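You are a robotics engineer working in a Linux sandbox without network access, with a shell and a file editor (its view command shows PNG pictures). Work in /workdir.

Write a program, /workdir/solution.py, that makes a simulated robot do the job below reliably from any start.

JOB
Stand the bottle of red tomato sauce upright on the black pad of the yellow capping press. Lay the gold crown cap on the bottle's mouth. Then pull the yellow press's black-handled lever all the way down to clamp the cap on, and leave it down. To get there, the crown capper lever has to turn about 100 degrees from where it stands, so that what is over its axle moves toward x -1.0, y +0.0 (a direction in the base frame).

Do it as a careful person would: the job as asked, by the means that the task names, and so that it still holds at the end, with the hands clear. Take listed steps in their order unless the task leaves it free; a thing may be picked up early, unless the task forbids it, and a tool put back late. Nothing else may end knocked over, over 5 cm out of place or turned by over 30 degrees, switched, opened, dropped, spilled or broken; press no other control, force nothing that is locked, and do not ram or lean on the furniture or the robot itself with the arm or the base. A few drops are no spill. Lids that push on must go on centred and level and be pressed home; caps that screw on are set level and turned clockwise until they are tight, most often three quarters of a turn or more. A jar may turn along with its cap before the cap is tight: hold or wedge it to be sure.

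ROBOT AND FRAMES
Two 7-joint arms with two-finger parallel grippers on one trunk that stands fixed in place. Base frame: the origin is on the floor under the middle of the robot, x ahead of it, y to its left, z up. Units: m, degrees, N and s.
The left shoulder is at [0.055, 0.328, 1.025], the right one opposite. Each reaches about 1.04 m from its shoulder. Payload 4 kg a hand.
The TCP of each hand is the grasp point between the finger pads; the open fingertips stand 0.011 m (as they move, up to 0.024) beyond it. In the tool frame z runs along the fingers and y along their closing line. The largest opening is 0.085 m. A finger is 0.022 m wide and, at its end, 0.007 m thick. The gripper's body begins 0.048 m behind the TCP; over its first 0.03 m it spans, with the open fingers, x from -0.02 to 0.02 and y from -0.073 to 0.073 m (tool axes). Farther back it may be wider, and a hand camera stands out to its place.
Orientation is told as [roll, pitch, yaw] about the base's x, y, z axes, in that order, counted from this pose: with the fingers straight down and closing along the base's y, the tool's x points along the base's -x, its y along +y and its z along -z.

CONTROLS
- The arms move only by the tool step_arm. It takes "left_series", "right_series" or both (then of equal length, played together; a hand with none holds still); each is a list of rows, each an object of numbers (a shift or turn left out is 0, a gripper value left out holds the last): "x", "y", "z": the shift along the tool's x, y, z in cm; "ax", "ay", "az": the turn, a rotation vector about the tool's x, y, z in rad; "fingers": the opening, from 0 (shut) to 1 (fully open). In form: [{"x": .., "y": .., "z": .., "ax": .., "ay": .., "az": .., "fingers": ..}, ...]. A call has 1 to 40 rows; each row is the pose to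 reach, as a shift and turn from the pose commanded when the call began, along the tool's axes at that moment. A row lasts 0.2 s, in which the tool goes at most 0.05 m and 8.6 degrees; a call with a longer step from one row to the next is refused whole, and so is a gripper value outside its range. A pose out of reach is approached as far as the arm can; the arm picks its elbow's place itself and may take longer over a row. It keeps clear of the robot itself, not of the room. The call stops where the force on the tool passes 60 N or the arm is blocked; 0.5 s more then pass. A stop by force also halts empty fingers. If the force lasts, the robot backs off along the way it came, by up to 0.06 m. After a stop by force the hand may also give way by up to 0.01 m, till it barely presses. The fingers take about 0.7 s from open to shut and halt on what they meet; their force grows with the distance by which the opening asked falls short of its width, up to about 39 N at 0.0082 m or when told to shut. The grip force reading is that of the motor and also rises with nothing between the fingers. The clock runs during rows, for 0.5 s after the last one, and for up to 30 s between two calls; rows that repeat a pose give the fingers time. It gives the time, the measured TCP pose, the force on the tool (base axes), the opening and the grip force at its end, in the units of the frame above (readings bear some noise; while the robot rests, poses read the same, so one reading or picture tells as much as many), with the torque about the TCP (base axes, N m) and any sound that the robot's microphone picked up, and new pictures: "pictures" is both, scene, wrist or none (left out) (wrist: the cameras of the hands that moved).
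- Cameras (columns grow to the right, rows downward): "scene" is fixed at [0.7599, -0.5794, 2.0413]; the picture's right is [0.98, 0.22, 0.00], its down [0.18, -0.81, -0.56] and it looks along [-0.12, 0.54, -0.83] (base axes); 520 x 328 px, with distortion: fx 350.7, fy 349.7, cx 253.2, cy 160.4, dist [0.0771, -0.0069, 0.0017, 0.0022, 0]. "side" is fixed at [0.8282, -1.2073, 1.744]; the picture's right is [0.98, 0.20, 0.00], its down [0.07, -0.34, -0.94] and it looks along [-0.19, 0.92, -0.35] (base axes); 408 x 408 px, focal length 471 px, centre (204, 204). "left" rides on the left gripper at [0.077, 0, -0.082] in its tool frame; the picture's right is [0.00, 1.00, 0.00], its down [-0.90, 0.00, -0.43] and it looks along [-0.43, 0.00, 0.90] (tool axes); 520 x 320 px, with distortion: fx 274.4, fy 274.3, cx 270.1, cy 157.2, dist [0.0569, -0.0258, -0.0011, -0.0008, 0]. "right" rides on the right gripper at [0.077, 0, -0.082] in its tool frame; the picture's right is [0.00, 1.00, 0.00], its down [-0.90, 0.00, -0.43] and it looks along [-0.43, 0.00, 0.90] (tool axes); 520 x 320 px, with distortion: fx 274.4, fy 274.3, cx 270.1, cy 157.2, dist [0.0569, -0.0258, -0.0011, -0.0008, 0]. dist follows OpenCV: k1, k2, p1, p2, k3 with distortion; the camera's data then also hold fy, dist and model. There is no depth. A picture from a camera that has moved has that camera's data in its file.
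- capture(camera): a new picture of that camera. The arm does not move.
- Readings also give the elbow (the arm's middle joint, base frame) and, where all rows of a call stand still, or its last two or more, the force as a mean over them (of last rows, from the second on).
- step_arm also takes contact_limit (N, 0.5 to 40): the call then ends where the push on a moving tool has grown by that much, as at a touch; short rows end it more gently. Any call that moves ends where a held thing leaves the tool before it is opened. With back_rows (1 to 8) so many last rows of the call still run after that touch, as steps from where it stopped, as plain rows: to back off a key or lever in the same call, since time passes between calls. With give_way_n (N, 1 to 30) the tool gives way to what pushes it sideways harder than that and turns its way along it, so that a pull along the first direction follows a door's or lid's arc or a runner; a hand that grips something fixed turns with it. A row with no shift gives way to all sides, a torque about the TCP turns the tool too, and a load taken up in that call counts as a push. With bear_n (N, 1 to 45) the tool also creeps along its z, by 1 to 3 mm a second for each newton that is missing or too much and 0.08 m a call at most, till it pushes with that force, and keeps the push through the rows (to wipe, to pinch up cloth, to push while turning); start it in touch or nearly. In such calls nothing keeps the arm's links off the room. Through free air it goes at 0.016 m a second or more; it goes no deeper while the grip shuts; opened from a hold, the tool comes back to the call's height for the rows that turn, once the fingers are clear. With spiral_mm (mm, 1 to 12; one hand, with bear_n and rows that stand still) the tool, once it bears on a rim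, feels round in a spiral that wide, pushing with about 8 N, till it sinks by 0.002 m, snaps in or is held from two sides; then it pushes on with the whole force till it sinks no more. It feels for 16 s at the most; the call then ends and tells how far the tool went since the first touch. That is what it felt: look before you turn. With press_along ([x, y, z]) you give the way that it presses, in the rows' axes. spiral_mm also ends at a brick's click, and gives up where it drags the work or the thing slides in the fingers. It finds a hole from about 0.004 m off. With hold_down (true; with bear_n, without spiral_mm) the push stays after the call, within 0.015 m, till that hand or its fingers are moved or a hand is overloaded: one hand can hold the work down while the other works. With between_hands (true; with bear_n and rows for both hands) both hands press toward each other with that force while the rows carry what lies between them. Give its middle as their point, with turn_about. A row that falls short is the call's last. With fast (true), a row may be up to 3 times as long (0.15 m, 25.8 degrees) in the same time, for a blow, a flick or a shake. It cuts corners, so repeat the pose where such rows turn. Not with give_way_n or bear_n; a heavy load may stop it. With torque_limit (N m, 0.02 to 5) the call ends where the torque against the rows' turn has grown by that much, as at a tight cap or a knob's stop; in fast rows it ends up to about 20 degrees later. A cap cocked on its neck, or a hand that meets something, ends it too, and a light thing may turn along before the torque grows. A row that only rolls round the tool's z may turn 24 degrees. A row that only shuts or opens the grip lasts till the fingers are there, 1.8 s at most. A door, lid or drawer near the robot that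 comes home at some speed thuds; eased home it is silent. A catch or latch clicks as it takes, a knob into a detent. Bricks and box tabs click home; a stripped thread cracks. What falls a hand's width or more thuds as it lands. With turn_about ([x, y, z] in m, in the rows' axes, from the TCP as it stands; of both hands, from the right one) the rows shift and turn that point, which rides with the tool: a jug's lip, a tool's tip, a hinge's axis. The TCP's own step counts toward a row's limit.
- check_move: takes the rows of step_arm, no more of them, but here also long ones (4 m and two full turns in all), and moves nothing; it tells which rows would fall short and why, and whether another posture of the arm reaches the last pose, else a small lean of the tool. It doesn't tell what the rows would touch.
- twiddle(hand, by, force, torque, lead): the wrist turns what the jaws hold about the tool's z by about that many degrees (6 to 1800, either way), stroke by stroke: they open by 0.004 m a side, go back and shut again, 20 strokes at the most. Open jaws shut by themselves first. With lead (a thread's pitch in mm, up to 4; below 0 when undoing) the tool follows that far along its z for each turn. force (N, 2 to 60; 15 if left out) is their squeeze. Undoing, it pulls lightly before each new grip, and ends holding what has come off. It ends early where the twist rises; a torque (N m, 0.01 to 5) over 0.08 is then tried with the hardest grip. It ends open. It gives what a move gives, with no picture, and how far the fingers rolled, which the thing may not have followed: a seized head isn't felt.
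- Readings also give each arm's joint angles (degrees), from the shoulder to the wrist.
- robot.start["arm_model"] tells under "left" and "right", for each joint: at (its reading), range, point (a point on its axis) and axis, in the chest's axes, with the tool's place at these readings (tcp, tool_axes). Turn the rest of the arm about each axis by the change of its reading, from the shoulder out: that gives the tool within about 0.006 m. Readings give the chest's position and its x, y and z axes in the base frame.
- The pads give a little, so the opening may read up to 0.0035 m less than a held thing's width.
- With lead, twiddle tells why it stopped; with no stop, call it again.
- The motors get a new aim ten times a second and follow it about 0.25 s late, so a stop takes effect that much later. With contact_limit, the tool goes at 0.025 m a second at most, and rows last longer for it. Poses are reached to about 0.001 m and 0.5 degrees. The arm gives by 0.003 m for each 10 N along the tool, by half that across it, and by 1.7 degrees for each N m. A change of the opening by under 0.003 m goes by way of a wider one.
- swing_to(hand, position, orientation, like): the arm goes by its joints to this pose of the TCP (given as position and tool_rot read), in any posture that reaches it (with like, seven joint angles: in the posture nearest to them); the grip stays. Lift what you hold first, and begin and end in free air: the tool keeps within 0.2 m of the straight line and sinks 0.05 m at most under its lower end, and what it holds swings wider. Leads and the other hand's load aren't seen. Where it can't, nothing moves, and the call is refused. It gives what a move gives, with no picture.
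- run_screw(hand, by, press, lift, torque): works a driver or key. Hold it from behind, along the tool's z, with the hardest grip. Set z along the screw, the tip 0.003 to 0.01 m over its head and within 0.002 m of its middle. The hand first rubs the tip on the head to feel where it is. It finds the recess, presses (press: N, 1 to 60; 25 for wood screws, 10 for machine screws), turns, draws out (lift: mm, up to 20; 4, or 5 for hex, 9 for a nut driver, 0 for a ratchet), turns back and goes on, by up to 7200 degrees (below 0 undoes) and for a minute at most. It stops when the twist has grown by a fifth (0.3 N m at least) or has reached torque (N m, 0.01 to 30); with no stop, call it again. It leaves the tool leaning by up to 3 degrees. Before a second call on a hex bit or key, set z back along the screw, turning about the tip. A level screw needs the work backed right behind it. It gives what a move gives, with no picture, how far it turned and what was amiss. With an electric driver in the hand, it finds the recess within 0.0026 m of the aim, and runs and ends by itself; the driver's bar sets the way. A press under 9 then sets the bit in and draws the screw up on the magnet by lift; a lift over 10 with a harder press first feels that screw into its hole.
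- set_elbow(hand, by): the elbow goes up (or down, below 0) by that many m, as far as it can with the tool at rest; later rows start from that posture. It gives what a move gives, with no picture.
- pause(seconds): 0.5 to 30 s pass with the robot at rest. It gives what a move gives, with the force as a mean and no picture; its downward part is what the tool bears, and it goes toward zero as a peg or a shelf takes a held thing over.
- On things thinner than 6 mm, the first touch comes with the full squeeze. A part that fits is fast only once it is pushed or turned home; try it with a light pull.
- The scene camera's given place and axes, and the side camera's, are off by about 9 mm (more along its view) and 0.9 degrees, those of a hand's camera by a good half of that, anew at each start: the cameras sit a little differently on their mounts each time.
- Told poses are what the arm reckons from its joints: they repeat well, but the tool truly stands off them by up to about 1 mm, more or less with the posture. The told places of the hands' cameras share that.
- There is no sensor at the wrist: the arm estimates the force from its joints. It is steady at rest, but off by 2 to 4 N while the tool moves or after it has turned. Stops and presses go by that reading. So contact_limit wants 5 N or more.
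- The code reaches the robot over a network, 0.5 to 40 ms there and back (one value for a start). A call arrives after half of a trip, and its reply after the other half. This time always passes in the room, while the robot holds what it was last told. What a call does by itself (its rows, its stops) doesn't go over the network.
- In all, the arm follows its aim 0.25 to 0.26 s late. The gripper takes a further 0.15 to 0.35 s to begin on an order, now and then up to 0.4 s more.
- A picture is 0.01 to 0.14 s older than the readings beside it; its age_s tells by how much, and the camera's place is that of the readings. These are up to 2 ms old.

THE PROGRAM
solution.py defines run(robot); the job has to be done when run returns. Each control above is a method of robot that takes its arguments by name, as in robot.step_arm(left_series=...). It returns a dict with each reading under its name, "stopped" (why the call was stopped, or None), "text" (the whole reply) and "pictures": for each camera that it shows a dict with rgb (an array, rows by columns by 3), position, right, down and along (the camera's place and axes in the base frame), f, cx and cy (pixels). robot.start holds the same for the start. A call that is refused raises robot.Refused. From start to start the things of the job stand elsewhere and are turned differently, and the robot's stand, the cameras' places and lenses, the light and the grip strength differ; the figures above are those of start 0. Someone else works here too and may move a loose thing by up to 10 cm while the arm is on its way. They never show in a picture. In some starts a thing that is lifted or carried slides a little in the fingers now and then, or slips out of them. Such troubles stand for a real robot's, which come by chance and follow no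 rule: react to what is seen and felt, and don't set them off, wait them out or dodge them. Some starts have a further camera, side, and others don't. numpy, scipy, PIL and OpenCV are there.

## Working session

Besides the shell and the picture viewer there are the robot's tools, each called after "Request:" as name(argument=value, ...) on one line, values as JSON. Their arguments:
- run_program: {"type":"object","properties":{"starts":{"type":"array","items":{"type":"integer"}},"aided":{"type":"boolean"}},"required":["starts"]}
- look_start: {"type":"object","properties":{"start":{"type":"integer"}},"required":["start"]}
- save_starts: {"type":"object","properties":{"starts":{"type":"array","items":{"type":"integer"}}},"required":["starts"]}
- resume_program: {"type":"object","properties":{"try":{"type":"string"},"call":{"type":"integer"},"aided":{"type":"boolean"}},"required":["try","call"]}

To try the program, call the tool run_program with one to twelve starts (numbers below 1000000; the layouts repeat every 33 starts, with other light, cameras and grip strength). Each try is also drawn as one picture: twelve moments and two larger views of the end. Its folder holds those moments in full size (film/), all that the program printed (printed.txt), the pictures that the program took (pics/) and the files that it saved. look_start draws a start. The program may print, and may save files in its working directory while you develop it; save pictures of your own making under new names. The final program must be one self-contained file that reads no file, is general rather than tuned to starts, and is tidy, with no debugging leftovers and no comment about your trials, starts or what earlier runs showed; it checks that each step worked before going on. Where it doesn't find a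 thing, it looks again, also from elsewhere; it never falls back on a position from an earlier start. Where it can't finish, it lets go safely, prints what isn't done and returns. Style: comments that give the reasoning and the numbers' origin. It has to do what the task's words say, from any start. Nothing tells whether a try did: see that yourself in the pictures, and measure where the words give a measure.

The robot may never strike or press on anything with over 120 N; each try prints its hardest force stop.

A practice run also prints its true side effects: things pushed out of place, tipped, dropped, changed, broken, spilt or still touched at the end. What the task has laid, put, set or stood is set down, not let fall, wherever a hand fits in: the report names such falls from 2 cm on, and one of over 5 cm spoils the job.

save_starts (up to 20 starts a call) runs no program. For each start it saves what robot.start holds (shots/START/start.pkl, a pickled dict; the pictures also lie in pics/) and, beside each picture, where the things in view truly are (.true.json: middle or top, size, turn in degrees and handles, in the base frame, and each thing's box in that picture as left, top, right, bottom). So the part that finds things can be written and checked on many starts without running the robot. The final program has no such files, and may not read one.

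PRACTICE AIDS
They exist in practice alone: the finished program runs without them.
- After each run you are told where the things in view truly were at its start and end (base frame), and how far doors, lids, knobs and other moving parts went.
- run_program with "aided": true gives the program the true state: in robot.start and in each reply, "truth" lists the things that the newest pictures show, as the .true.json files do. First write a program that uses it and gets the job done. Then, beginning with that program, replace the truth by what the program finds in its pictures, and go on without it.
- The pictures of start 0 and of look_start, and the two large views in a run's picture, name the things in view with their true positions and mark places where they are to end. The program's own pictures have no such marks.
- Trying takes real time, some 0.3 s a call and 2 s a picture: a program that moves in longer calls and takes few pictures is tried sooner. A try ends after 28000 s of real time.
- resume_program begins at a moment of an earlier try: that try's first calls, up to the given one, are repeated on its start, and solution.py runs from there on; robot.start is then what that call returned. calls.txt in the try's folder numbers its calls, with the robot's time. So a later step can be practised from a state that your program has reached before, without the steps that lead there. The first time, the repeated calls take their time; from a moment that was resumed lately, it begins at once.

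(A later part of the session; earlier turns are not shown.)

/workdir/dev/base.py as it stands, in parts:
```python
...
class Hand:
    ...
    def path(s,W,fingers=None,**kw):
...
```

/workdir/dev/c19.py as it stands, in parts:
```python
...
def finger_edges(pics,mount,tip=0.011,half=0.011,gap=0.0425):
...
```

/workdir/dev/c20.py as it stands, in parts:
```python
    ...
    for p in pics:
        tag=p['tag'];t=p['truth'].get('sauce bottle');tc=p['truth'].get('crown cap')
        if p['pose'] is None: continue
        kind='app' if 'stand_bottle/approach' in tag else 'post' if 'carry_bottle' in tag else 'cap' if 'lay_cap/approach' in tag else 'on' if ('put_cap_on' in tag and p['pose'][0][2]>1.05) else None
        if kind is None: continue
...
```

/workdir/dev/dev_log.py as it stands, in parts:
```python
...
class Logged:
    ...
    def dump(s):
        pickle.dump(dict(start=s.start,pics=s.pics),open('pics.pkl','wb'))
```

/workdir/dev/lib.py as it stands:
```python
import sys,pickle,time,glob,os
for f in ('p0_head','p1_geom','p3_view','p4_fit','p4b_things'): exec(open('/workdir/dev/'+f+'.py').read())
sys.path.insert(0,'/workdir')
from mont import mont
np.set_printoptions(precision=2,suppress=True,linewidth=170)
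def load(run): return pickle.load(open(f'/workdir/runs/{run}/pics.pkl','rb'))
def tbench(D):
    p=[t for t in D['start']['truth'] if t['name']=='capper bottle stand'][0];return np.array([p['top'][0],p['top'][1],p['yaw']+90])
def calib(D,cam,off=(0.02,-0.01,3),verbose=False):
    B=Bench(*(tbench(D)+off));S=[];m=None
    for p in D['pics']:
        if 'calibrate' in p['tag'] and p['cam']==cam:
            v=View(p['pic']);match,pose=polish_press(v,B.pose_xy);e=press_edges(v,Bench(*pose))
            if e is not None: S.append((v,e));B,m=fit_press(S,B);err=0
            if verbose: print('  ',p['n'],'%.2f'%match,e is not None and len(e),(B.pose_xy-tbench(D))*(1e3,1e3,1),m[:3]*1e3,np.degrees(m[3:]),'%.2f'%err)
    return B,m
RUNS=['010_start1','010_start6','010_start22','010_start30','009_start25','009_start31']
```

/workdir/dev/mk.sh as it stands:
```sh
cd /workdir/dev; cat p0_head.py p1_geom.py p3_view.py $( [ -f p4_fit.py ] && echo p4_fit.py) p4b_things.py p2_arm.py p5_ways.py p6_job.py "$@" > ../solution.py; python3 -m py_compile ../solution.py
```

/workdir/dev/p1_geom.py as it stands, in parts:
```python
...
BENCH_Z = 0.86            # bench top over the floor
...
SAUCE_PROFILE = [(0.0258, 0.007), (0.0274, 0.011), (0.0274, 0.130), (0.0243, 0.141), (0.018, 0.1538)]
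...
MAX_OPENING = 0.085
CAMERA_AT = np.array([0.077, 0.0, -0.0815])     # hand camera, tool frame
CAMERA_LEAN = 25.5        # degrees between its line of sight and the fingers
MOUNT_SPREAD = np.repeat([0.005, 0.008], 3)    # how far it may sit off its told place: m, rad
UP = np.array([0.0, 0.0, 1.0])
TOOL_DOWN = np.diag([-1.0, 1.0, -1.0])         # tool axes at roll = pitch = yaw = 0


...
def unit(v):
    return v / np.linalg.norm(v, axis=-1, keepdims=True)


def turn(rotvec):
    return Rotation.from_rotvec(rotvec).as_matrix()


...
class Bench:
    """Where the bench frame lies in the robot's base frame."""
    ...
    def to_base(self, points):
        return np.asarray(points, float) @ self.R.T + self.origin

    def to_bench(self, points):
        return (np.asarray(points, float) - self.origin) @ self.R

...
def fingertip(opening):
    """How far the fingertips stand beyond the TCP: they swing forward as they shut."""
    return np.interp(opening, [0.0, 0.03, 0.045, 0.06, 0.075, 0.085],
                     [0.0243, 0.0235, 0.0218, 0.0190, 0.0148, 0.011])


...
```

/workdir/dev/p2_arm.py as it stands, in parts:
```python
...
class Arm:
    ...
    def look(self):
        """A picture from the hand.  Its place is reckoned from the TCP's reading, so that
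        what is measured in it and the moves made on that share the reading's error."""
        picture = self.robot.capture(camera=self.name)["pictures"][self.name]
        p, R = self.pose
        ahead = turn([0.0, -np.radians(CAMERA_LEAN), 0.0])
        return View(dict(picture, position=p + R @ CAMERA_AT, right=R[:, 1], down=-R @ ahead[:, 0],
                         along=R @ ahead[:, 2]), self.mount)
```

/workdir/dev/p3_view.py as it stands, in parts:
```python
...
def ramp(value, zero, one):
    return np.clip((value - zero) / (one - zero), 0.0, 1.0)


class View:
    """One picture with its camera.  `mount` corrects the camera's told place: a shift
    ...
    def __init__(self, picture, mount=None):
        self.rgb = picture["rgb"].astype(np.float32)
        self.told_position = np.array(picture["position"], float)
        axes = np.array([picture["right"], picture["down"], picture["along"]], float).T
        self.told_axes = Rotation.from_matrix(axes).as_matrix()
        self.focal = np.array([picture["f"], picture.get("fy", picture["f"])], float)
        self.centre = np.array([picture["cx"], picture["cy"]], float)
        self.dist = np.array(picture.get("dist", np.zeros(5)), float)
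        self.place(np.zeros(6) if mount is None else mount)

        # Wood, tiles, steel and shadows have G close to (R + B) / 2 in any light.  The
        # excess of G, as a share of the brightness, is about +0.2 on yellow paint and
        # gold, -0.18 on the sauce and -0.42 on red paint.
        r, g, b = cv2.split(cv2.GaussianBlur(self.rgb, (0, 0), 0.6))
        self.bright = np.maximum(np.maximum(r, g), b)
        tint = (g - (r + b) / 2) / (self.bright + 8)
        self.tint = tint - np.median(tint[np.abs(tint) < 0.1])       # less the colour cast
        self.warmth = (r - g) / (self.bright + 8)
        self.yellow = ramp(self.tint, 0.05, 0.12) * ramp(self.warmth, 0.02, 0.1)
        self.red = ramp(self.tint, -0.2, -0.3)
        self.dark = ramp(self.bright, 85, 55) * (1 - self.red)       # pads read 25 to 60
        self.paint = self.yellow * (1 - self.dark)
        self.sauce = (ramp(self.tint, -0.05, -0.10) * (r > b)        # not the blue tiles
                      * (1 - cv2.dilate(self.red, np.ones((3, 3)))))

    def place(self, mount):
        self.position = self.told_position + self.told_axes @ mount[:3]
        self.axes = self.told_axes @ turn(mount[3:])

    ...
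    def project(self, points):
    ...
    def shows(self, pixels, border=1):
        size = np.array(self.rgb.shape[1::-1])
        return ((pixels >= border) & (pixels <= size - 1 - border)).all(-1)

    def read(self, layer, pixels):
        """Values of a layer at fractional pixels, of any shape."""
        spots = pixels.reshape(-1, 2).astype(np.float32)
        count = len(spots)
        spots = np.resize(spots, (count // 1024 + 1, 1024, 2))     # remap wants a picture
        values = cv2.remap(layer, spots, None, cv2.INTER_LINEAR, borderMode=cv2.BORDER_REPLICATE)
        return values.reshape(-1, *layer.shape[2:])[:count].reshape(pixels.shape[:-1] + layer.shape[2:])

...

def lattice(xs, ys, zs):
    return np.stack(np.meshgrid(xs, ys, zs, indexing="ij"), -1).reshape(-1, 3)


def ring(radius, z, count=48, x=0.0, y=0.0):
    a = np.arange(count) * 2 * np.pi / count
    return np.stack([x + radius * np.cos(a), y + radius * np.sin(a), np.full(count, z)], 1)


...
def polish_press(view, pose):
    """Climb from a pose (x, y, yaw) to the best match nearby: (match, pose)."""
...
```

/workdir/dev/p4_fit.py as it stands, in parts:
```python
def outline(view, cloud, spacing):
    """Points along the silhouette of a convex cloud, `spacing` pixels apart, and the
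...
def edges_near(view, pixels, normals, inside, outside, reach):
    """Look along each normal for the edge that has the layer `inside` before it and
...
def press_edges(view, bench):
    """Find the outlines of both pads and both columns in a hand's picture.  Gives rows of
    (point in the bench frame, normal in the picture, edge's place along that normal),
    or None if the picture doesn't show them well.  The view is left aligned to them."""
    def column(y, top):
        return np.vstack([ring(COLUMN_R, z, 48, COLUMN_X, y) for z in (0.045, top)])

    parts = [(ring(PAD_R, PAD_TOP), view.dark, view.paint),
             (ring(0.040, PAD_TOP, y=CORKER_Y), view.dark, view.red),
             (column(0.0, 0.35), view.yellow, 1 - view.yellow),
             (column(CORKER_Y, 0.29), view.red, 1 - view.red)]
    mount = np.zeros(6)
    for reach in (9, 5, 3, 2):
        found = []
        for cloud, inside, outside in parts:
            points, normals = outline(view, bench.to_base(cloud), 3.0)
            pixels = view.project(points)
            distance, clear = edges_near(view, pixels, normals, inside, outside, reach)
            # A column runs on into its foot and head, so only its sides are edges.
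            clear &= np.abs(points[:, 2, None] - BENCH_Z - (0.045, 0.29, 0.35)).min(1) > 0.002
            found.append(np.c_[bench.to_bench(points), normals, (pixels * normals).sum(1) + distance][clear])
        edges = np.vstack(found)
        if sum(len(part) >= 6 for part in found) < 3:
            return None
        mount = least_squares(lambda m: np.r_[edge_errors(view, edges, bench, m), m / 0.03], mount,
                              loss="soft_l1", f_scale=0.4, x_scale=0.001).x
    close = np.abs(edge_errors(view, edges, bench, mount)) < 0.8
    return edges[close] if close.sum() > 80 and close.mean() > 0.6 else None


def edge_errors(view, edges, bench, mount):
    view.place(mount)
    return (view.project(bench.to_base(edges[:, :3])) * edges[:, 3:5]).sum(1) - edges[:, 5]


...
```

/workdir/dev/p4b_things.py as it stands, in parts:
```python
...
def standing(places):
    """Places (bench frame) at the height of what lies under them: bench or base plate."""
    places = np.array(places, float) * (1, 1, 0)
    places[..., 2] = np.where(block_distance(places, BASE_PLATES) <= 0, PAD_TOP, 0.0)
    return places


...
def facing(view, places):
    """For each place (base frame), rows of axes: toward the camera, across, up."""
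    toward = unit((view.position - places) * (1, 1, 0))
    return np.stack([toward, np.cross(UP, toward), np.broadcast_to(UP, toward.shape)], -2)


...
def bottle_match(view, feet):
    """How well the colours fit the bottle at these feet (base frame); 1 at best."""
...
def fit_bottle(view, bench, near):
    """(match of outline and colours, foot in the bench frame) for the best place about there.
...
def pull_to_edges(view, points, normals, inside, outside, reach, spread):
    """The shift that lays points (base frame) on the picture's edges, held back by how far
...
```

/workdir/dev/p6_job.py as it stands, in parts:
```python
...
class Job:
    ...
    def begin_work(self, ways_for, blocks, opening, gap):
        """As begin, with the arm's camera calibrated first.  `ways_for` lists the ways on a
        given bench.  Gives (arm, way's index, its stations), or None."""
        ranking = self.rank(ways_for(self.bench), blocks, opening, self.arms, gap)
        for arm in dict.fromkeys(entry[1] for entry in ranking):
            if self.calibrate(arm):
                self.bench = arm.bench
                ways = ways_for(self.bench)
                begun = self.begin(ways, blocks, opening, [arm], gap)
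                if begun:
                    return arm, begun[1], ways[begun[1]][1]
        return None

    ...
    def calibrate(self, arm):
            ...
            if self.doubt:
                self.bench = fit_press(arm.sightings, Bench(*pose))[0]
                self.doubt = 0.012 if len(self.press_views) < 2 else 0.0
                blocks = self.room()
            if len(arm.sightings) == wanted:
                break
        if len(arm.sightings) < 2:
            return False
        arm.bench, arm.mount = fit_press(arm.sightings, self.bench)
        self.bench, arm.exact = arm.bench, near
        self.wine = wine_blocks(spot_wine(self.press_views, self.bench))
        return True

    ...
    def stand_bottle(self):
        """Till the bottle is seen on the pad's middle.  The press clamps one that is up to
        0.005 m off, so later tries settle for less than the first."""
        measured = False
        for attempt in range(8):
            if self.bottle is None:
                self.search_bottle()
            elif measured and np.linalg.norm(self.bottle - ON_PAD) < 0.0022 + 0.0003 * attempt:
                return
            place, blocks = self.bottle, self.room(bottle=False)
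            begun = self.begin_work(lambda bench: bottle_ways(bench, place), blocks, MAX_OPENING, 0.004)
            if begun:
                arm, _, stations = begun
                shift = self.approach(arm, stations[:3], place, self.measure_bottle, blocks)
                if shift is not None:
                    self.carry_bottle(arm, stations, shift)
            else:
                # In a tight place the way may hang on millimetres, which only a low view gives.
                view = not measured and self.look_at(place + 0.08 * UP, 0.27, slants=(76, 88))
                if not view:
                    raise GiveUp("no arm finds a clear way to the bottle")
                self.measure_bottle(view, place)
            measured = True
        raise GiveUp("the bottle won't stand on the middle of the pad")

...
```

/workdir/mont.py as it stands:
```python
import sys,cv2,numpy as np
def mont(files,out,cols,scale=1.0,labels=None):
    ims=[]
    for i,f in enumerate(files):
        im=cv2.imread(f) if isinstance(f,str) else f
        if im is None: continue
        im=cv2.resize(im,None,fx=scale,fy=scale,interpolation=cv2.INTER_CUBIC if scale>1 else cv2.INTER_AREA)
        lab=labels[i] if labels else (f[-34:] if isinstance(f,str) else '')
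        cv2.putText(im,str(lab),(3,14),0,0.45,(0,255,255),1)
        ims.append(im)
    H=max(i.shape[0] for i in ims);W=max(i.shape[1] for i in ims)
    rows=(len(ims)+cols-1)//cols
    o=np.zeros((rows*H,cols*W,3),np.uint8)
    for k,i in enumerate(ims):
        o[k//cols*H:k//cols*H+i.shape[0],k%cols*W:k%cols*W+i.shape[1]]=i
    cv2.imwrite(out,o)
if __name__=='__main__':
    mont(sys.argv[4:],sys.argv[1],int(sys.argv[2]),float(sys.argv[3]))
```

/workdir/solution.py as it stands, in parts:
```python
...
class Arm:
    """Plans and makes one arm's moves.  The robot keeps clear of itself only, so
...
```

```bash
cd /workdir/dev; mkdir -p old/v6; cp p*.py old/v6/; python3 - <<'EOF'
import re
s=open('p1_geom.py').read()
s=s.replace('''TOOL_DOWN = np.diag([-1.0, 1.0, -1.0])         # tool axes at roll = pitch = yaw = 0
''','''TOOL_DOWN = np.diag([-1.0, 1.0, -1.0])         # tool axes at roll = pitch = yaw = 0
''')
open('p1_geom.py','w').write(s)

s=open('p3_view.py').read()
s=s.replace('''        self.rgb = picture["rgb"].astype(np.float32)
''','''        self.picture, self.rgb = picture, picture["rgb"].astype(np.float32)
''')
s=s.replace('''def lattice(xs, ys, zs):''','''def hand_view(picture, pose, mount):
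    """A hand's picture, with the camera's place reckoned from this pose of the TCP."""
    (p, R), ahead = pose, turn([0.0, -np.radians(CAMERA_LEAN), 0.0])
    return View(dict(picture, position=p + R @ CAMERA_AT, right=R[:, 1], down=-R @ ahead[:, 0],
                     along=R @ ahead[:, 2]), mount)


def lattice(xs, ys, zs):''')
open('p3_view.py','w').write(s)

s=open('p2_arm.py').read()
i=s.index('        picture = self.robot.capture(camera=self.name)')
s=s[:i]+'''        return hand_view(self.robot.capture(camera=self.name)["pictures"][self.name], self.pose, self.mount)

'''
open('p2_arm.py','w').write(s)

s=open('p4_fit.py').read()
s=s.replace('edge_errors(view, edges, bench, m)','edge_errors(view, edges, m, bench)').replace('np.abs(edge_errors(view, edges, bench, mount))','np.abs(edge_errors(view, edges, mount, bench))')
i=s.index('def edge_errors')
s=s[:i]+'''def finger_edges(views, mount):
    """As press_edges, but in the tool frame, for the far edge and the tip of both open pads:
    (view, edges), or None.  The pads keep their place in a hand's pictures while all else
    moves, so the median of the pictures shows them on a plain ground."""
    median = np.median([view.rgb for view in views], 0)
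    view = hand_view(dict(views[0].picture, rgb=median), (np.zeros(3), np.eye(3)), mount)
    dark, first = ramp(view.bright, 75, 55), mount
    lines = [line for y in (-MAX_OPENING / 2, MAX_OPENING / 2)
             for line in (lattice(-0.011, y, np.linspace(-0.02, 0.005, 14)),
                          lattice(np.linspace(-0.006, 0.006, 10), y, fingertip(MAX_OPENING)))]
    for reach in (6, 3, 2):
        found = []
        for points in lines:
            pixels = view.project(points)
            normal = unit(pixels[-1] - pixels[0])[::-1] * (1, -1)
            normals = np.tile(-np.sign(normal[0] * points[0, 1]) * normal, (len(points), 1))
            distance, clear = edges_near(view, pixels, normals, dark, 1 - dark, reach)
            found.append(np.c_[points, normals, (pixels * normals).sum(1) + distance][clear])
        if min(len(part) for part in found) < 3:
            return None
        edges = np.vstack(found)
        mount = least_squares(lambda m: np.r_[edge_errors(view, edges, m), (m - first) / 0.003], mount,
                              loss="soft_l1", f_scale=0.4, x_scale=0.001).x
    return (view, edges) if edge_errors(view, edges, mount).std() < 0.3 else None


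def edge_errors(view, edges, mount, bench=None):
    view.place(mount)
    points = bench.to_base(edges[:, :3]) if bench else edges[:, :3]
    return (view.project(points) * edges[:, 3:5]).sum(1) - edges[:, 5]


def fit_press(sightings, bench, fingers=None):
    """The bench and the camera's mount that explain all (view, edges) of one hand at once.
    The mount's error turns with the hand and the bench's doesn't, which tells them apart.
    The fingers' edges count threefold, since the joints' errors don't enter them."""
    def errors(x):
        rows = [edge_errors(view, edges, x[3:], Bench(*x[:3])) for view, edges in sightings]
        rows += [3 * edge_errors(*fingers, x[3:])] if fingers else []
        return np.concatenate(rows + [0.3 * x[3:] / MOUNT_SPREAD])

    x = least_squares(errors, np.r_[bench.pose_xy, np.zeros(6)], loss="soft_l1", f_scale=0.4,
                      x_scale=np.r_[0.001, 0.001, 0.2, np.full(6, 0.001)]).x
    return Bench(*x[:3]), x[3:]

'''
open('p4_fit.py','w').write(s)

s=open('p6_job.py').read()
s=s.replace('''        arm.bench, arm.mount = fit_press(arm.sightings, self.bench)
''','''        fingers = finger_edges([view for view, _ in arm.sightings], fit_press(arm.sightings, self.bench)[1])
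        arm.bench, arm.mount = fit_press(arm.sightings, self.bench, fingers)
''')
open('p6_job.py','w').write(s)
EOF
head -5 p4b_things.py | cat -A | head -5; tail -3 p2_arm.py | cat -A | cut -c1-60; head -3 p5_ways.py
cat > c21.py <<'EOF'
from lib import *
out={}
for run in sorted(os.listdir('../runs')):
    if run[:3] not in('016','019','020'): continue
    D=load(run);TB=tbench(D);TBn=Bench(*TB)
    for cam in('left','right'):
        P=[p for p in D['pics'] if 'calibrate' in p['tag'] and p['cam']==cam]
        if len(P)<2: continue
        S=[]
        for p in P:
            v=hand_view(p['pic'],p['pose'],None);mt,pose=polish_press(v,TB);e=press_edges(v,Bench(*pose))
            if e is not None: S.append((v,e))
        B0,m0=fit_press(S,TBn);F=finger_edges([v for v,_ in S],m0);B,m=fit_press(S,TBn,F)
        F4=finger_edges([v for v,_ in S[:4]],fit_press(S[:4],TBn)[1])
        F2=finger_edges([v for v,_ in S[:2]],fit_press(S[:2],TBn)[1])
        print(run,cam[0],len(S),F and (len(F[1]),'%.2f'%edge_errors(*F,m).std()),F4 and len(F4[1]),F2 and len(F2[1]),((m-m0)[:3]*1e3).round(1),end=' ')
        for p in D['pics']:
            tag=p['tag'];t=p['truth'].get('sauce bottle')
            if p['cam']!=cam or p['pose'] is None or t is None: continue
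            kind='app' if 'stand_bottle/approach' in tag else 'post' if 'carry_bottle' in tag else None
            if kind is None: continue
            v=hand_view(p['pic'],p['pose'],m);true=TBn.to_bench(t['centre'])-0.11*UP;mt,f=fit_bottle(v,B,true)
            s=unit((TBn.to_base(true)-v.position)*(1,1,0));d=B.to_base(f)-TBn.to_base(true)
            print('%s#%d %.2f %.1f,%.1f'%(kind[0],p['n'],mt,d@s*1e3,d@np.cross(UP,s)*1e3),end='; ')
        print()
EOF
time python3 c21.py
```

```text
$
$
# ------------------------------------------------------------------ the bottle and the cap$
def standing(places):$
    """Places (bench frame) at the height of what lies under them: bench or base plate."""$
        what is measured in it and the moves made on that sh
        return hand_view(self.robot.capture(camera=self.name
$

# ------------------------------------------------------------------ ways of the hand
# Each function lists the ways in which a step could be done, as (preference, stations):
016_start10 l 4 (34, '0.11') 34 34 [-1.1 -0.2  0.4] 
016_start11 l 4 (37, '0.10') 37 35 [-0.6  0.8  1.2] a#26 0.77 -1.3,1.1; a#28 0.61 -1.6,0.9; p#66 0.78 -0.3,2.1; 
016_start12 l 4 (45, '0.12') 45 None [-0.1  1.5 -0.3] 
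016_start12 r 4 (48, '0.65') 48 48 [-1.   0.5  3.3] a#30 0.75 0.6,-0.8; a#32 0.60 0.2,-1.1; p#58 0.77 0.1,-0.9; 
016_start13 l 4 (48, '0.13') 48 None [-0.8  0.5  0.6] 
016_start13 r 4 None None 43 [0. 0. 0.] a#31 0.81 5.6,2.7; a#35 0.80 5.0,2.6; a#37 0.74 5.9,1.9; p#59 0.67 6.7,3.4; 
016_start14 l 4 (46, '0.42') 46 None [ 0.2  0.3 -1.7] 
016_start14 r 4 (48, '0.12') 48 48 [ 1.2 -0.2 -0.6] a#31 0.82 2.2,-2.3; a#33 0.67 -0.2,-1.9; p#60 0.87 3.1,-2.1; a#63 0.89 2.4,-2.3; a#65 0.78 1.7,-1.8; p#79 0.87 2.3,-2.7; 
016_start15 l 4 None None None [0. 0. 0.] 
016_start15 r 4 (46, '0.09') 46 46 [0.1 0.3 0. ] a#29 0.77 0.1,-0.5; a#33 0.74 0.2,-0.2; a#35 0.64 -1.0,-0.4; p#55 0.76 0.3,0.1; 
016_start17 l 4 (47, '0.14') 47 None [-0.2  0.1  0.4] a#24 0.61 -2.4,-2.3; a#26 0.60 0.2,-1.7; p#64 0.78 0.8,-0.4; 
016_start18 r 4 (46, '0.13') 46 46 [-0.5  0.7  0.3] a#29 0.72 0.5,-0.5; a#31 0.65 0.6,-0.7; p#57 0.79 0.7,0.6; 
016_start19 l 4 (48, '0.38') 48 None [-0.8 -2.7  3.3] 
016_start19 r 4 (36, '0.11') 36 36 [ 0.   0.4 -0.6] a#31 0.81 0.6,-0.3; a#35 0.82 0.5,-0.3; a#37 0.62 0.3,-0.2; p#71 0.80 0.8,-0.4; 
016_start20 l 4 (48, '0.17') 48 48 [-1.   0.3  0.3] a#30 0.57 0.1,0.8; a#34 0.64 0.1,0.4; a#36 0.57 -0.6,0.9; p#64 0.62 0.7,0.2; 
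016_start9 l 4 (41, '0.17') 41 None [-1.6 -0.3  0.5] 
016_start9 r 4 (48, '0.08') 48 48 [ 0.4  0.6 -0.9] a#36 0.83 -0.4,-0.4; a#42 0.91 -0.1,-0.2; a#44 0.68 -0.7,-0.8; p#76 0.85 0.6,0.1; 
019_start10 l 9 (34, '0.17') 34 34 [-0.3  0.3 -0.3] 
019_start10 r 8 (48, '0.22') 48 48 [ 0.  -0.  -1.4] a#73 0.71 0.7,-0.9; a#75 0.60 0.3,-1.1; p#116 0.81 0.9,1.2; 
019_start16 r 8 (48, '0.15') 48 48 [-0.3 -0.1 -0.8] a#42 0.91 0.3,-0.4; a#44 0.70 2.3,-1.7; p#70 0.84 1.9,-0.6; 
019_start21 l 4 (47, '0.18') 47 40 [ 0.6  0.9 -0.5] 
019_start21 r 8 (45, '0.09') 45 45 [ 0.4  0.1 -1.2] a#64 0.84 0.5,2.1; a#66 0.76 -0.3,1.7; p#86 0.86 0.4,1.3; 
019_start22 l 8 (45, '0.13') 45 45 [-0.5  0.2 -0.3] a#49 0.82 0.3,-0.7; a#51 0.80 -0.6,-0.2; p#87 0.84 0.6,-1.1; 
019_start23 l 8 (44, '0.37') 44 44 [ 0.1 -0.2 -1.7] a#50 0.86 2.0,0.1; a#54 0.84 1.9,0.6; a#56 0.72 1.1,0.8; p#97 0.77 1.3,0.1; 
019_start24 r 8 (48, '0.17') 45 48 [-0.1  0.5 -1.1] a#49 0.70 -0.2,1.0; a#51 0.67 -0.9,0.4; p#87 0.70 0.1,0.9; a#90 0.69 0.0,0.6; a#92 0.68 -1.2,0.7; p#106 0.73 0.4,-0.3; 
019_start25 l 4 (48, '0.20') 48 46 [0.3 2.7 1. ] 
019_start25 r 7 (48, '0.14') 48 48 [ 0.4  0.3 -1.2] a#56 0.74 0.7,-0.5; a#58 0.65 -0.4,0.1; p#97 0.72 0.3,-0.2; 
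019_start31 l 4 (42, '0.14') 42 42 [-0.2  0.7 -1.1] 
019_start31 r 8 (48, '0.08') 48 48 [-0.2 -0.4 -1.3] a#74 0.84 -0.6,0.7; a#76 0.81 -1.0,0.4; p#106 0.87 0.3,0.3; 
020_start26 l 4 (48, '0.38') 48 48 [1.2 0.1 1.7] 
020_start26 r 8 (48, '0.21') 48 48 [ 0.5  0.4 -1.4] a#51 0.83 0.7,0.0; a#53 0.62 1.0,-0.5; p#83 0.86 1.9,-1.0; 
020_start27 r 8 (47, '0.30') 47 47 [-0.   0.  -1.2] a#46 0.86 1.1,-0.4; a#48 0.73 0.7,-0.8; p#82 0.87 0.8,0.1; 
020_start28 l 4 (48, '0.10') 48 48 [-0.4  0.2  0.3] 
020_start28 r 8 (46, '0.31') 46 46 [-0.7  0.2 -0.8] a#51 0.93 0.7,1.5; a#53 0.69 3.1,1.2; p#81 0.87 1.6,1.6; 
020_start29 l 9 (42, '0.12') 42 42 [ 0.1 -0.   0.5] a#55 0.63 -1.0,-0.4; a#57 0.46 -0.9,-0.3; p#91 0.76 -0.3,0.6; a#97 0.80 0.3,0.5; a#99 0.74 -2.1,0.3; p#113 0.80 0.5,-0.0; 
020_start30 l 4 (48, '0.17') 48 44 [-0.5  0.7 -0.2] 
020_start30 r 7 (43, '0.50') 43 43 [ 0.3 -0.1 -1. ] a#43 0.85 1.2,-1.1; a#45 0.70 0.7,-2.0; p#78 0.83 2.9,-1.5; 
020_start32 l 8 (45, '0.28') 45 45 [-0.4 -0.1 -0.9] a#55 0.66 1.6,0.1; a#57 0.51 6.2,-1.2; p#65 0.59 2.7,1.5; a#69 0.67 1.8,0.5; a#71 0.51 6.7,-0.2; p#108 0.60 -1.1,0.4; a#113 0.49 -11.6,1.9; a#115 0.60 1.1,0.5; p#129 0.62 1.6,0.8; 
020_start58 l 4 (42, '0.23') 42 42 [-0.1  0.3  0.6] 
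020_start58 r 8 (48, '0.19') 48 48 [ 0.2 -0.1 -1.2] a#52 0.70 0.9,-0.1; a#54 0.68 -0.6,-0.1; p#97 0.72 -1.4,0.1; 
020_start64 l 4 (48, '0.24') 48 None [-0.1  0.4  2. ] 
020_start64 r 8 (38, '0.35') 38 38 [-0.5  0.3 -1.9] a#58 0.89 0.6,0.3; a#60 0.80 0.3,0.4; p#90 0.89 1.9,0.4; 
real	0m20.199s
user	0m26.627s
sys	0m0.348s
```

```bash
cd /workdir/dev; cat > c22.py <<'EOF'
from lib import *
D=load('020_start32');TB=tbench(D);TBn=Bench(*TB)
ims=[];labs=[]
for p in D['pics']:
    if p['n'] in(55,57,71,108,113,115):
        v=hand_view(p['pic'],p['pose'],p['mount']);B=Bench(*p['bench']);t=p['truth']['sauce bottle'];foot=np.array(t['centre'])-0.11*UP
        sauce=np.vstack([ring(r,z) for r,z in SAUCE_PROFILE]);pts,nr=outline(v,foot+sauce,5.0);px=v.project(pts)
        mt,f=fit_bottle(v,B,TBn.to_bench(foot));px2=v.project(outline(v,B.to_base(f)+sauce,5.0)[0])
        im=cv2.resize(p['pic']['rgb'][...,::-1],None,fx=2,fy=2,interpolation=cv2.INTER_CUBIC)
        for u in px: cv2.circle(im,tuple(int(a) for a in (u+0.5)*2),1,(0,255,0),-1)
        for u in px2: cv2.circle(im,tuple(int(a) for a in (u+0.5)*2),1,(255,255,0),-1)
        c=int(np.clip(px[:,0].mean()*2,250,790));ims.append(im[:,c-250:c+250].copy());labs.append('%d %.2f'%(p['n'],mt))
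mont(ims,'/workdir/v/a.png',3,1,labs)
EOF
python3 c22.py; grep -n "measure_bottle\|carry_bottle\|approach" ../runs/020_start32/detail.txt | cut -c1-170
```

```text
25:#55 t=90 measure_bottle [ 226.5 -258.3    0. ] true [ 223. -258.   -0.] tilt 0 err [ 3.5 -0.3  0. ] (0.2s)
29:#57 t=93 measure_bottle [ 230.3 -260.6    0. ] true [ 223. -258.   -0.] tilt 0 err [ 7.3 -2.6  0. ] (0.2s)
30:#58 t=95 approach [ 7.6 -2.6  0. ] (0.4s)
36:#65 t=104 measure_bottle [ 204.8 -239.     0. ] true [ 200. -240.   -0.] tilt 0 err [4.8 1.  0. ] (0.2s)
37:#65 t=104 carry_bottle  (0.2s)
42:#69 t=111 measure_bottle [ 203.6 -240.1    0. ] true [ 200. -240.   -0.] tilt 0 err [ 3.6 -0.1  0. ] (0.2s)
46:#71 t=113 measure_bottle [ 208.9 -242.3    0. ] true [ 200. -240.   -0.] tilt 0 err [ 8.9 -2.3  0. ] (0.2s)
47:#72 t=115 approach [ 4.1 -3.3  0. ] (0.4s)
62:   STOP #99 t=148 stand_bottle/carry_bottle/set_down/shift stopped in row 12 (left hand): the force on the tool changed by as much as was asked; the commanded pose now
63:   STOP #100 t=149 stand_bottle/carry_bottle/set_down/shift stopped in row 3 (left hand): the force on the tool changed by as much as was asked; the commanded pose now
65:   STOP #104 t=155 stand_bottle/carry_bottle/set_down/shift stopped in row 10 (left hand): the force on the tool changed by as much as was asked; the commanded pose no
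66:   STOP #105 t=156 stand_bottle/carry_bottle/set_down/shift stopped in row 1 (left hand): the force on the tool changed by as much as was asked; the commanded pose now
70:#108 t=160 measure_bottle [-6.3 -5.2 10. ] true [-6. -5. 10.] tilt 0 err [-0.3 -0.2  0. ] (0.2s)
71:#108 t=160 carry_bottle  (0.3s)
76:#113 t=164 measure_bottle [-15.6 -12.4  10. ] true [-6. -5. 10.] tilt 0 err [-9.6 -7.4  0. ] (0.2s)
80:#115 t=166 measure_bottle [-5.2 -4.  10. ] true [-6. -5. 10.] tilt 0 err [0.8 1.  0. ] (0.2s)
81:#116 t=168 approach [1.  1.1 0. ] (0.4s)
87:   STOP #125 t=178 stand_bottle/carry_bottle/set_down/shift stopped in row 5 (left hand): the force on the tool changed by as much as was asked; the commanded pose now
88:   STOP #126 t=180 stand_bottle/carry_bottle/set_down/shift stopped in row 2 (left hand): the force on the tool changed by as much as was asked; the commanded pose now
92:#129 t=183 measure_bottle [ 0.9  1.6 10. ] true [ 0.  0. 10.] tilt 0 err [0.9 1.6 0. ] (0.2s)
93:#129 t=183 carry_bottle  (0.2s)
112:#142 t=198 approach [0.1 0.1 0. ] (0.1s)
119:#148 t=204 measure_bottle [-1.9 -1.1 10. ] true [ 0.  0. 10.] tilt 0 err [-1.9 -1.1  0. ] (0.2s)
```

View /workdir/v/a.png

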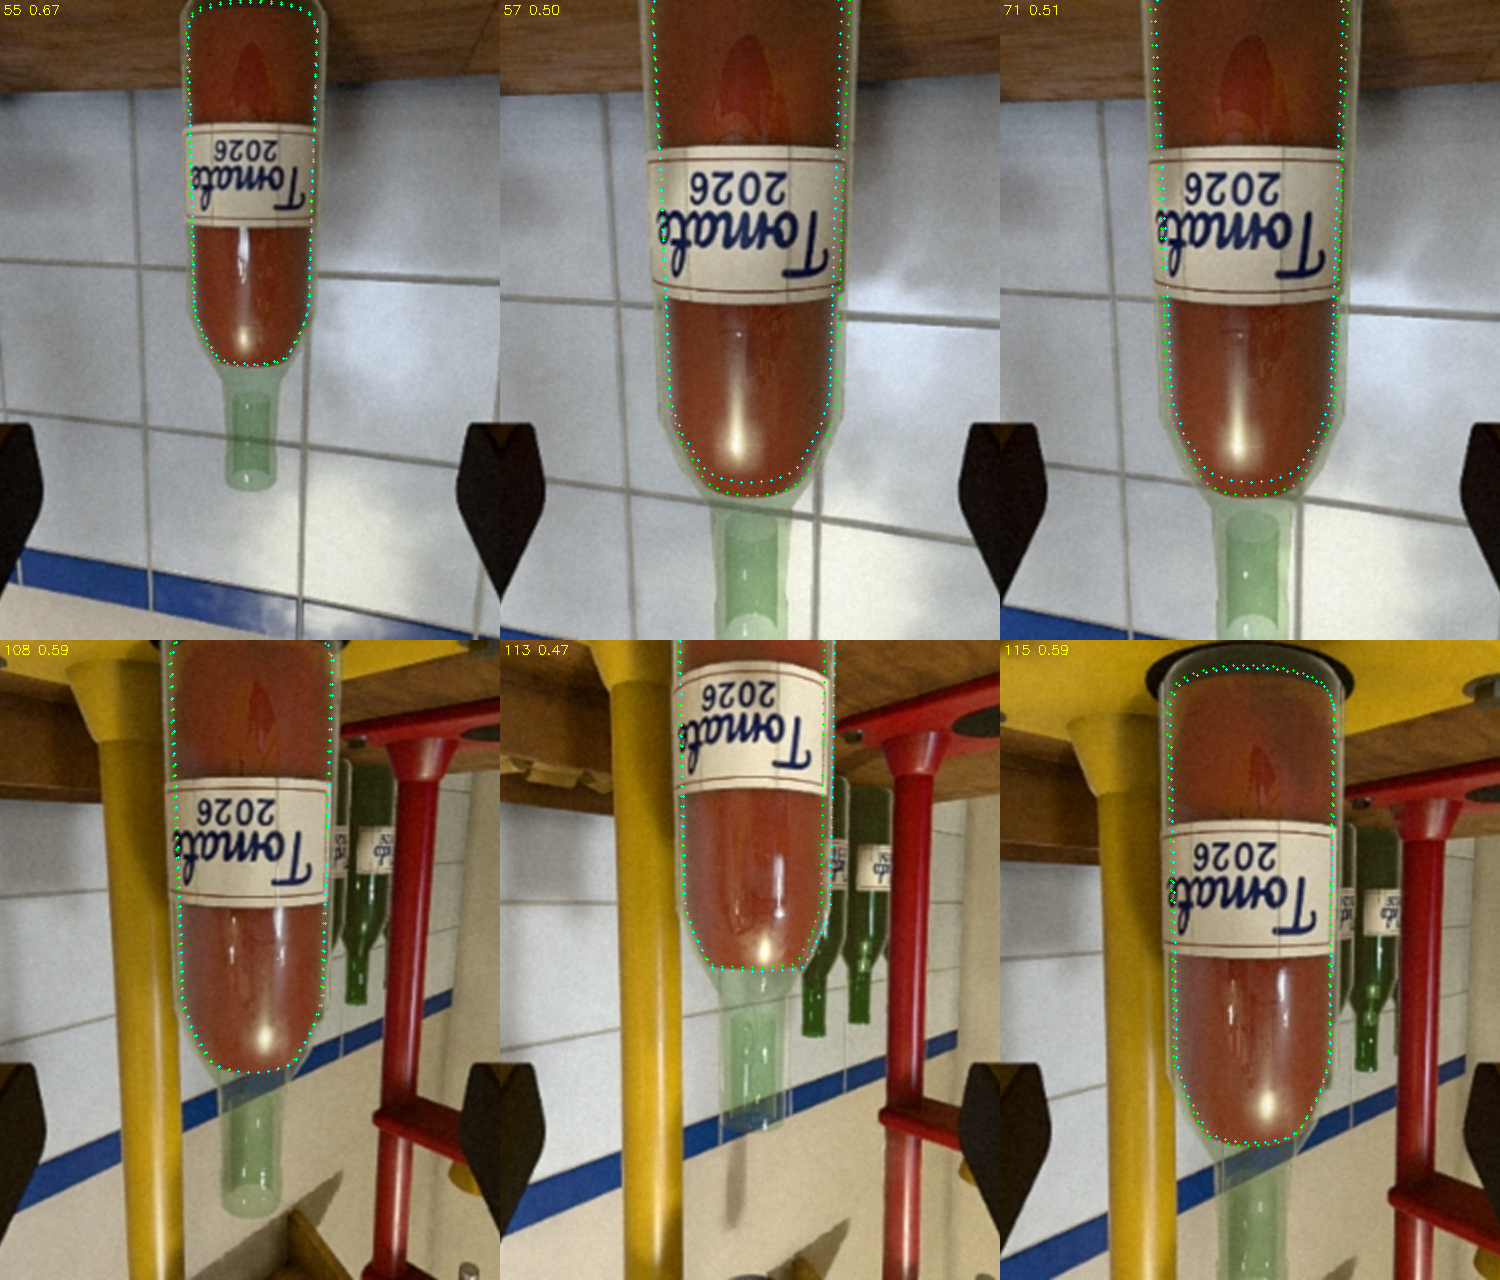

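```bash
cd /workdir/dev; sed -n 30,37p ../runs/020_start32/detail.txt | cut -c1-150; cat > c23.py <<'EOF'
from lib import *
X=[]
for run in sorted(os.listdir('../runs')):
    if run[:3] not in('014','015','016','017','018','019','020'): continue
    if not os.path.exists('../runs/%s/pics.pkl'%run): continue
    D=load(run);TB=tbench(D);TBn=Bench(*TB)
    for cam in('left','right'):
        P=[p for p in D['pics'] if 'calibrate' in p['tag'] and p['cam']==cam]
        if len(P)<2: continue
        S=[]
        for p in P:
            v=hand_view(p['pic'],p['pose'],None);mt,pose=polish_press(v,TB);e=press_edges(v,Bench(*pose))
            if e is not None: S.append((v,e))
        if len(S)<2: continue
        B0,m0=fit_press(S,TBn);F=finger_edges([v for v,_ in S],m0);B,m=fit_press(S,TBn,F)
        if F is None: print(run,cam,'no fingers')
        for p in D['pics']:
            tag=p['tag'];t=p['truth'].get('sauce bottle')
            if p['cam']!=cam or p['pose'] is None or t is None or t.get('tilt',0)>2: continue
            kind='app' if 'stand_bottle/approach' in tag else 'post' if 'carry_bottle' in tag else 'chk' if ('put_cap_on' in tag and p['pose'][0][2]<1.0) else None
            if kind: X.append((run,p['n'],kind,p['pic'],p['pose'],m,B.pose_xy,TB,np.array(t['centre'])-0.11*UP,len(S)))
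pickle.dump(X,open('bdata.pkl','wb'));print(len(X))
EOF
python3 c23.py; rm fdata.pkl
cat > c24.py <<'EOF'
from lib import *
X=pickle.load(open('bdata.pkl','rb'))
sauce = np.vstack([ring(r, z) for r, z in SAUCE_PROFILE])
def fitv(view,bench,near,starts=(0,),reaches=(3,2,1.5)):
    foot = bench.to_base(near);ax=facing(view, foot)
    shifts = lattice(np.arange(-0.04, 0.041, 0.004), np.arange(-0.016, 0.017, 0.001), 0.0) @ ax
    points, normals = outline(view, foot + sauce, 4.0)
    pixels = view.project(points + shifts[:, None])
    step = view.read(view.tint, pixels + 2.5 * normals) - view.read(view.tint, pixels - 2.5 * normals)
    foot0 = foot + shifts[np.argmax((np.clip(step, 0, 0.1) * view.shows(pixels)).mean(1))]
    inside, outside = ramp(view.tint, -0.02, -0.07), ramp(view.tint, -0.07, -0.02)
    res=[]
    for s in starts:
      foot=foot0+s*ax[0]
      for reach in reaches:
        foot[2] = BENCH_Z + standing(bench.to_bench(foot))[2]
        points, normals = outline(view, foot + sauce, 2.0)
        shift, fitting = pull_to_edges(view, points, normals, inside, outside, reach, (0.01, 0.01, 0.0003))
        foot = foot + shift
      res.append(((fitting + bottle_match(view, foot[None])[0]) / 2, standing(bench.to_bench(foot))))
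    return max(res,key=lambda r:r[0])
if __name__=='__main__':
  V={'A':{},'B':dict(starts=(0,0.007,-0.007)),'C':dict(reaches=(7,3,2,1.5)),'D':dict(starts=(0,0.005,0.01,-0.005),reaches=(4,2,1.5))}
  E={k:[] for k in V}
  for run,n,kind,pic,pose,m,Bp,TB,foot,ns in X:
    v=hand_view(pic,pose,m);B=Bench(*Bp);s=unit((foot-v.position)*(1,1,0));row=[]
    for k,kw in V.items():
        mt,f=fitv(v,B,B.to_bench(foot+0.0013*s),**kw);d=B.to_base(f)-foot;E[k].append((d@s*1e3,d@np.cross(UP,s)*1e3,mt));row.append(E[k][-1])
    if max(abs(r[0]) for r in row)>3.5: print(run,n,kind,ns,' | '.join('%.1f %.1f %.2f'%r for r in row))
  for k,e in E.items(): e=np.array(e);print(k,e.mean(0),e.std(0),np.percentile(np.abs(e[:,0]),(50,90,97)),e[:,2].min())
EOF
python3 c24.py
```

```text
#58 t=95 approach [ 7.6 -2.6  0. ] (0.4s)
       force [ 1.   4.9 -0.8] 0.0851
       grip 0.0612
       spot_bottle 0.78 [ 246. -249.    0.]
       fit_bottle 0.61
       fit_bottle 0.59
#65 t=104 measure_bottle [ 204.8 -239.     0. ] true [ 200. -240.   -0.] tilt 0 err [4.8 1.  0. ] (0.2s)
#65 t=104 carry_bottle  (0.2s)
016_start13 right no fingers
016_start15 left no fingers
145
015_start2 29 app 4 -1.8 -1.0 0.65 | -3.7 -1.2 0.66 | -2.2 -1.0 0.65 | -1.7 -1.0 0.65
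015_start3 30 app 4 3.3 -0.4 0.47 | 3.2 -0.4 0.48 | 3.6 -0.4 0.44 | 3.3 -0.4 0.46
016_start13 31 app 4 5.6 2.7 0.81 | 5.6 2.7 0.81 | 5.6 2.7 0.81 | 5.6 2.7 0.81
016_start13 35 app 4 5.0 2.6 0.80 | 5.0 2.6 0.80 | 5.0 2.6 0.80 | 5.0 2.6 0.80
016_start13 37 app 4 5.8 1.9 0.74 | 5.9 1.9 0.74 | 5.9 1.8 0.74 | 5.9 1.9 0.74
016_start13 59 post 4 6.5 3.3 0.67 | 6.5 3.3 0.67 | 7.0 3.4 0.67 | 6.5 3.4 0.67
019_start24 106 post 8 0.4 -0.3 0.73 | -12.5 0.9 0.74 | 0.4 -0.3 0.73 | -12.3 0.9 0.74
020_start29 57 app 9 -1.0 -0.3 0.47 | -3.2 -0.4 0.50 | -3.6 -0.4 0.49 | -3.8 -0.4 0.49
020_start32 57 app 8 6.2 -1.2 0.51 | 8.4 -1.5 0.52 | 6.6 -1.3 0.50 | 5.8 -1.1 0.51
020_start32 71 app 8 7.8 -0.4 0.51 | 7.7 -0.4 0.52 | 7.7 -0.4 0.52 | 7.6 -0.3 0.52
020_start32 113 app 8 -10.9 1.8 0.49 | -10.9 1.8 0.49 | -10.9 1.9 0.49 | -11.2 2.0 0.49
020_start64 131 chk 8 3.3 0.1 0.54 | 3.3 0.1 0.54 | 3.2 0.3 0.53 | 3.6 0.3 0.54
A [ 0.64 -0.1   0.72] [1.86 1.09 0.11] [0.81 2.4  5.76] 0.43675643893388605
B [ 0.57 -0.1   0.72] [2.24 1.11 0.11] [0.81 3.08 6.34] 0.43675643893388605
C [ 0.66 -0.1   0.72] [1.92 1.11 0.11] [0.81 2.93 5.78] 0.4243208697208991
D [ 0.55 -0.09  0.72] [2.19 1.11 0.11] [0.81 2.95 5.86] 0.433579499904926
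```

```bash
cd /workdir/runs/020_start32; ls; sed -n 57,67p calls.txt | cut -c1-220; cat printed.txt | cut -c1-250
```

```text
calls.txt
detail.txt
film
film.png
pics
pics.pkl
printed.txt
solution.py
57 92.6 s capture
58 95.3 s step_arm
59 96.3 s pause
60 98.1 s step_arm
61 99.4 s step_arm
62 100.3 s step_arm
63 102.1 s step_arm
64 104.0 s step_arm
65 104.0 s capture
66 108.1 s swing_to
67 110.0 s swing_to
calls 186 cpu 17
```

```bash
cd /workdir; cp runs/020_start32/solution.py solution.py; cat >> solution.py <<'EOF'
_pl=Arm.play
def pl(self,poses,*a,**k):
    before=self.pose[0].copy();ok=_pl(self,poses,*a,**k)
    if 57<LOG.n<66: print('#',LOG.n,ok,len(poses),'from',before,'want',poses[-1][0],'got',self.pose[0],self.width,self.force,np.degrees(self.q).round(),self.stopped)
    if LOG.n>=64: raise SystemError('enough')
    return ok
Arm.play=pl
_note=Arm.note
def note(self,r):
    _note(self,r)
    if LOG.n==61: print(r['text'][:900])
Arm.note=note
EOF
```

```text
(no output)
```

Request:
run_program(starts=[32], aided=true)

```text
start 32: the program ran to its end; ended at 108 s after 65 calls; force stops 0; side effects: none; picture: runs/021_start32/film.png
truly, at the start (base frame, m): sauce bottle middle [0.959, -0.098, 0.97], turned -99.0 degrees; capper bottle stand top [0.736, 0.16, 0.87], turned -90.0 degrees; crown cap middle [0.611, 0.224, 0.863], turned 1.0 degrees; first sauce bottle mouth top [0.959, -0.098, 1.08], turned -99.0 degrees; crown capper lever middle [0.79, 0.116, 1.407], turned to 0.0 degrees (shut 0.0, open 105.0); brass weight middle [0.686, -0.3, 0.891], turned -90.0 degrees; brass weight middle [0.686, -0.37, 0.883], turned -90.0 degrees; brass weight middle [0.686, -0.425, 0.878], turned -90.0 degrees; crown capper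 ram middle [0.736, 0.16, 1.243], slid to 0.0 (shut 0.0, open 0.088); brass weight middle [0.686, -0.47, 0.874], turned -90.0 degrees; brass weight middle [0.686, -0.51, 0.871], turned -90.0 degrees
truly, at the end (base frame, m): sauce bottle middle [0.935, -0.079, 0.97], turned -97.0 degrees; capper bottle stand top [0.736, 0.16, 0.87], turned -90.0 degrees; crown cap middle [0.611, 0.224, 0.863], turned 1.0 degrees; first sauce bottle mouth top [0.935, -0.079, 1.08], turned -97.0 degrees; crown capper lever middle [0.79, 0.116, 1.407], turned to 0.0 degrees (shut 0.0, open 105.0); bottling bench cap drawer middle [0.711, 0.0, 0.752], slid to 0.0 (shut 0.0, open 0.234); cork middle [0.959, 0.135, 0.88], turned -30.0 degrees; cork middle [0.999, 0.129, 0.88], turned 8.0 degrees; brass weight middle [0.686, -0.3, 0.891], turned -90.0 degrees; cork middle [1.032, 0.128, 0.88], turned 10.0 degrees; crown capper ram middle [0.736, 0.16, 1.243], slid to 0.0 (shut 0.0, open 0.088); cork middle [0.952, 0.214, 0.88], turned -178.0 degrees; cork middle [1.027, 0.17, 0.88], turned 97.0 degrees; cork middle [0.993, 0.212, 0.88], turned -113.0 degrees; cork middle [1.074, 0.144, 0.88], turned 130.0 degrees; cork middle [0.967, 0.258, 0.88], turned 69.0 degrees
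truly, parts that move: crown capper lever turns from 0 (shut) to 105 (open) degrees: 0 at the start, 0 to 0 on the way, 0 at the end; crown capper ram slides from 0 (shut) to 88 (open) mm: 0 at the start, 0 to 0 on the way, 0 at the end; bottle corker ram slides from 0 (shut) to 100 (open) mm: 0 at the start, 0 to 0 on the way, 0 at the end; bottling bench cork drawer slides from 0 (shut) to 234 (open) mm: 0 at the start, 0 to 0 on the way, 0 at the end; bottling bench cap drawer slides from 0 (shut) to 234 (open) mm: 0 at the start, 0 to 0 on the way, 0 at the end; bottle corker lever turns from 0 (shut) to 105 (open) degrees: 0 at the start, 0 to 0 on the way, 0 at the end; left balance pan slides from 0 (shut) to 20 (open) mm: 0 at the start, 0 to 0 on the way, 0 at the end; bottling bench label drawer slides from 0 (shut) to 234 (open) mm: 0 at the start, 0 to 0 on the way, 0 at the end
# 58 False 4 from [ 0.9607 -0.0977  0.9607] want [ 0.9382 -0.0801  0.9852] got [ 0.937  -0.0795  0.9614] 0.0612 [ 0.2 -5.6 -4.6] [  21.   72.  -28.   46.  -50.  -29. -111.] None
# 59 True 2 from [ 0.937  -0.0795  0.9614] want [ 0.937  -0.0795  0.9561] got [ 0.9379 -0.0792  0.9615] 0.0612 [-1.9  0.5 -3.5] [  21.   72.  -28.   45.  -49.  -29. -112.] None
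# 60 False 2 from [ 0.9379 -0.0792  0.9615] want [ 0.937  -0.0795  0.9561] got [ 0.9389 -0.0799  0.9808] 0.0851 [-0.3  1.2  1.9] [  22.   71.  -28.   45.  -49.  -29. -111.] None
time_s: 100.9
left_position: [0.821, -0.0529, 1.0008]
left_tool_rot: [0.6, -77.0, -13.5]
left_contact_force: [-0.1, 0.7, 0.0]
left_moment: [0.08, 0.05, -0.28]
left_grip_width: 0.0851
left_finger_force: 0.0
left_joint angles: [16.9, 57.2, -32.6, 79.7, -37.2, -47.0, -128.6]
left_elbow: [0.3979, 0.234, 1.2559]
right_position: [0.3736, -0.335, 1.1293]
right_tool_rot: [0.0, -0.1, 0.1]
right_contact_force: [-0.1, -2.3, 0.5]
right_moment: [0.44, -0.11, -0.05]
right_grip_width: 0.0851
right_finger_force: 0.1
right_joint angles: [-109.7, -22.1, -76.3, 89.9, -21.5, 95.2, -147.5]
right_elbow: [0.1059, -0.1721, 1.412]
left joints allow a turn about the tool's z of: [360.0, -150.0]
chest position: [0.0, 0.0, 1.0249]
chest axes: [[1.0, 0.0, 0.0], [0.0, 1.0, 0.0], [0.0, 0.0, 1.0]]
# 61 True 7 from [ 0.9389 -0.0799  0.9808] want [ 0.8219 -0.0531  1.0008] got [ 0.821  -0.0529  1.0008] 0.0851 [-0.1  0.7  0. ] [  17.   57.  -33.   80.  -37.  -47. -129.] None
# 65 True 1 from [ 0.7799 -0.0346  0.9916] want [ 0.7801 -0.0347  0.9917] got [ 0.7799 -0.0347  0.9915] 0.0851 [-2.5  1.6  1.2] [   5.   59.  -54.   88.  -41.  -52. -112.] None
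*k)
                            ~^^^^^^^^^^^^^
  File "solution.py", line 1273, in begin_work
    begun = self.begin(ways, blocks, opening, [arm], gap)
  File "solution.py", line 1261, in begin
    if self.swing(arm, posture) and arm.go(ways[index][1][0], opening=opening):
                                    ~~~~~~^^^^^^^^^^^^^^^^^^^^^^^^^^^^^^^^^^^^
  File "solution.py", line 950, in go
    return self.play(through([self.aim, *stations], step, degrees), **options)
           ~~~~~~~~~^^^^^^^^^^^^^^^^^^^^^^^^^^^^^^^^^^^^^^^^^^^^^^^^^^^^^^^^^^
  File "solution.py", line 1822, in pl
    if LOG.n>=64: raise SystemError('enough')
                  ^^^^^^^^^^^^^^^^^^^^^^^^^^^
SystemError: enough
```

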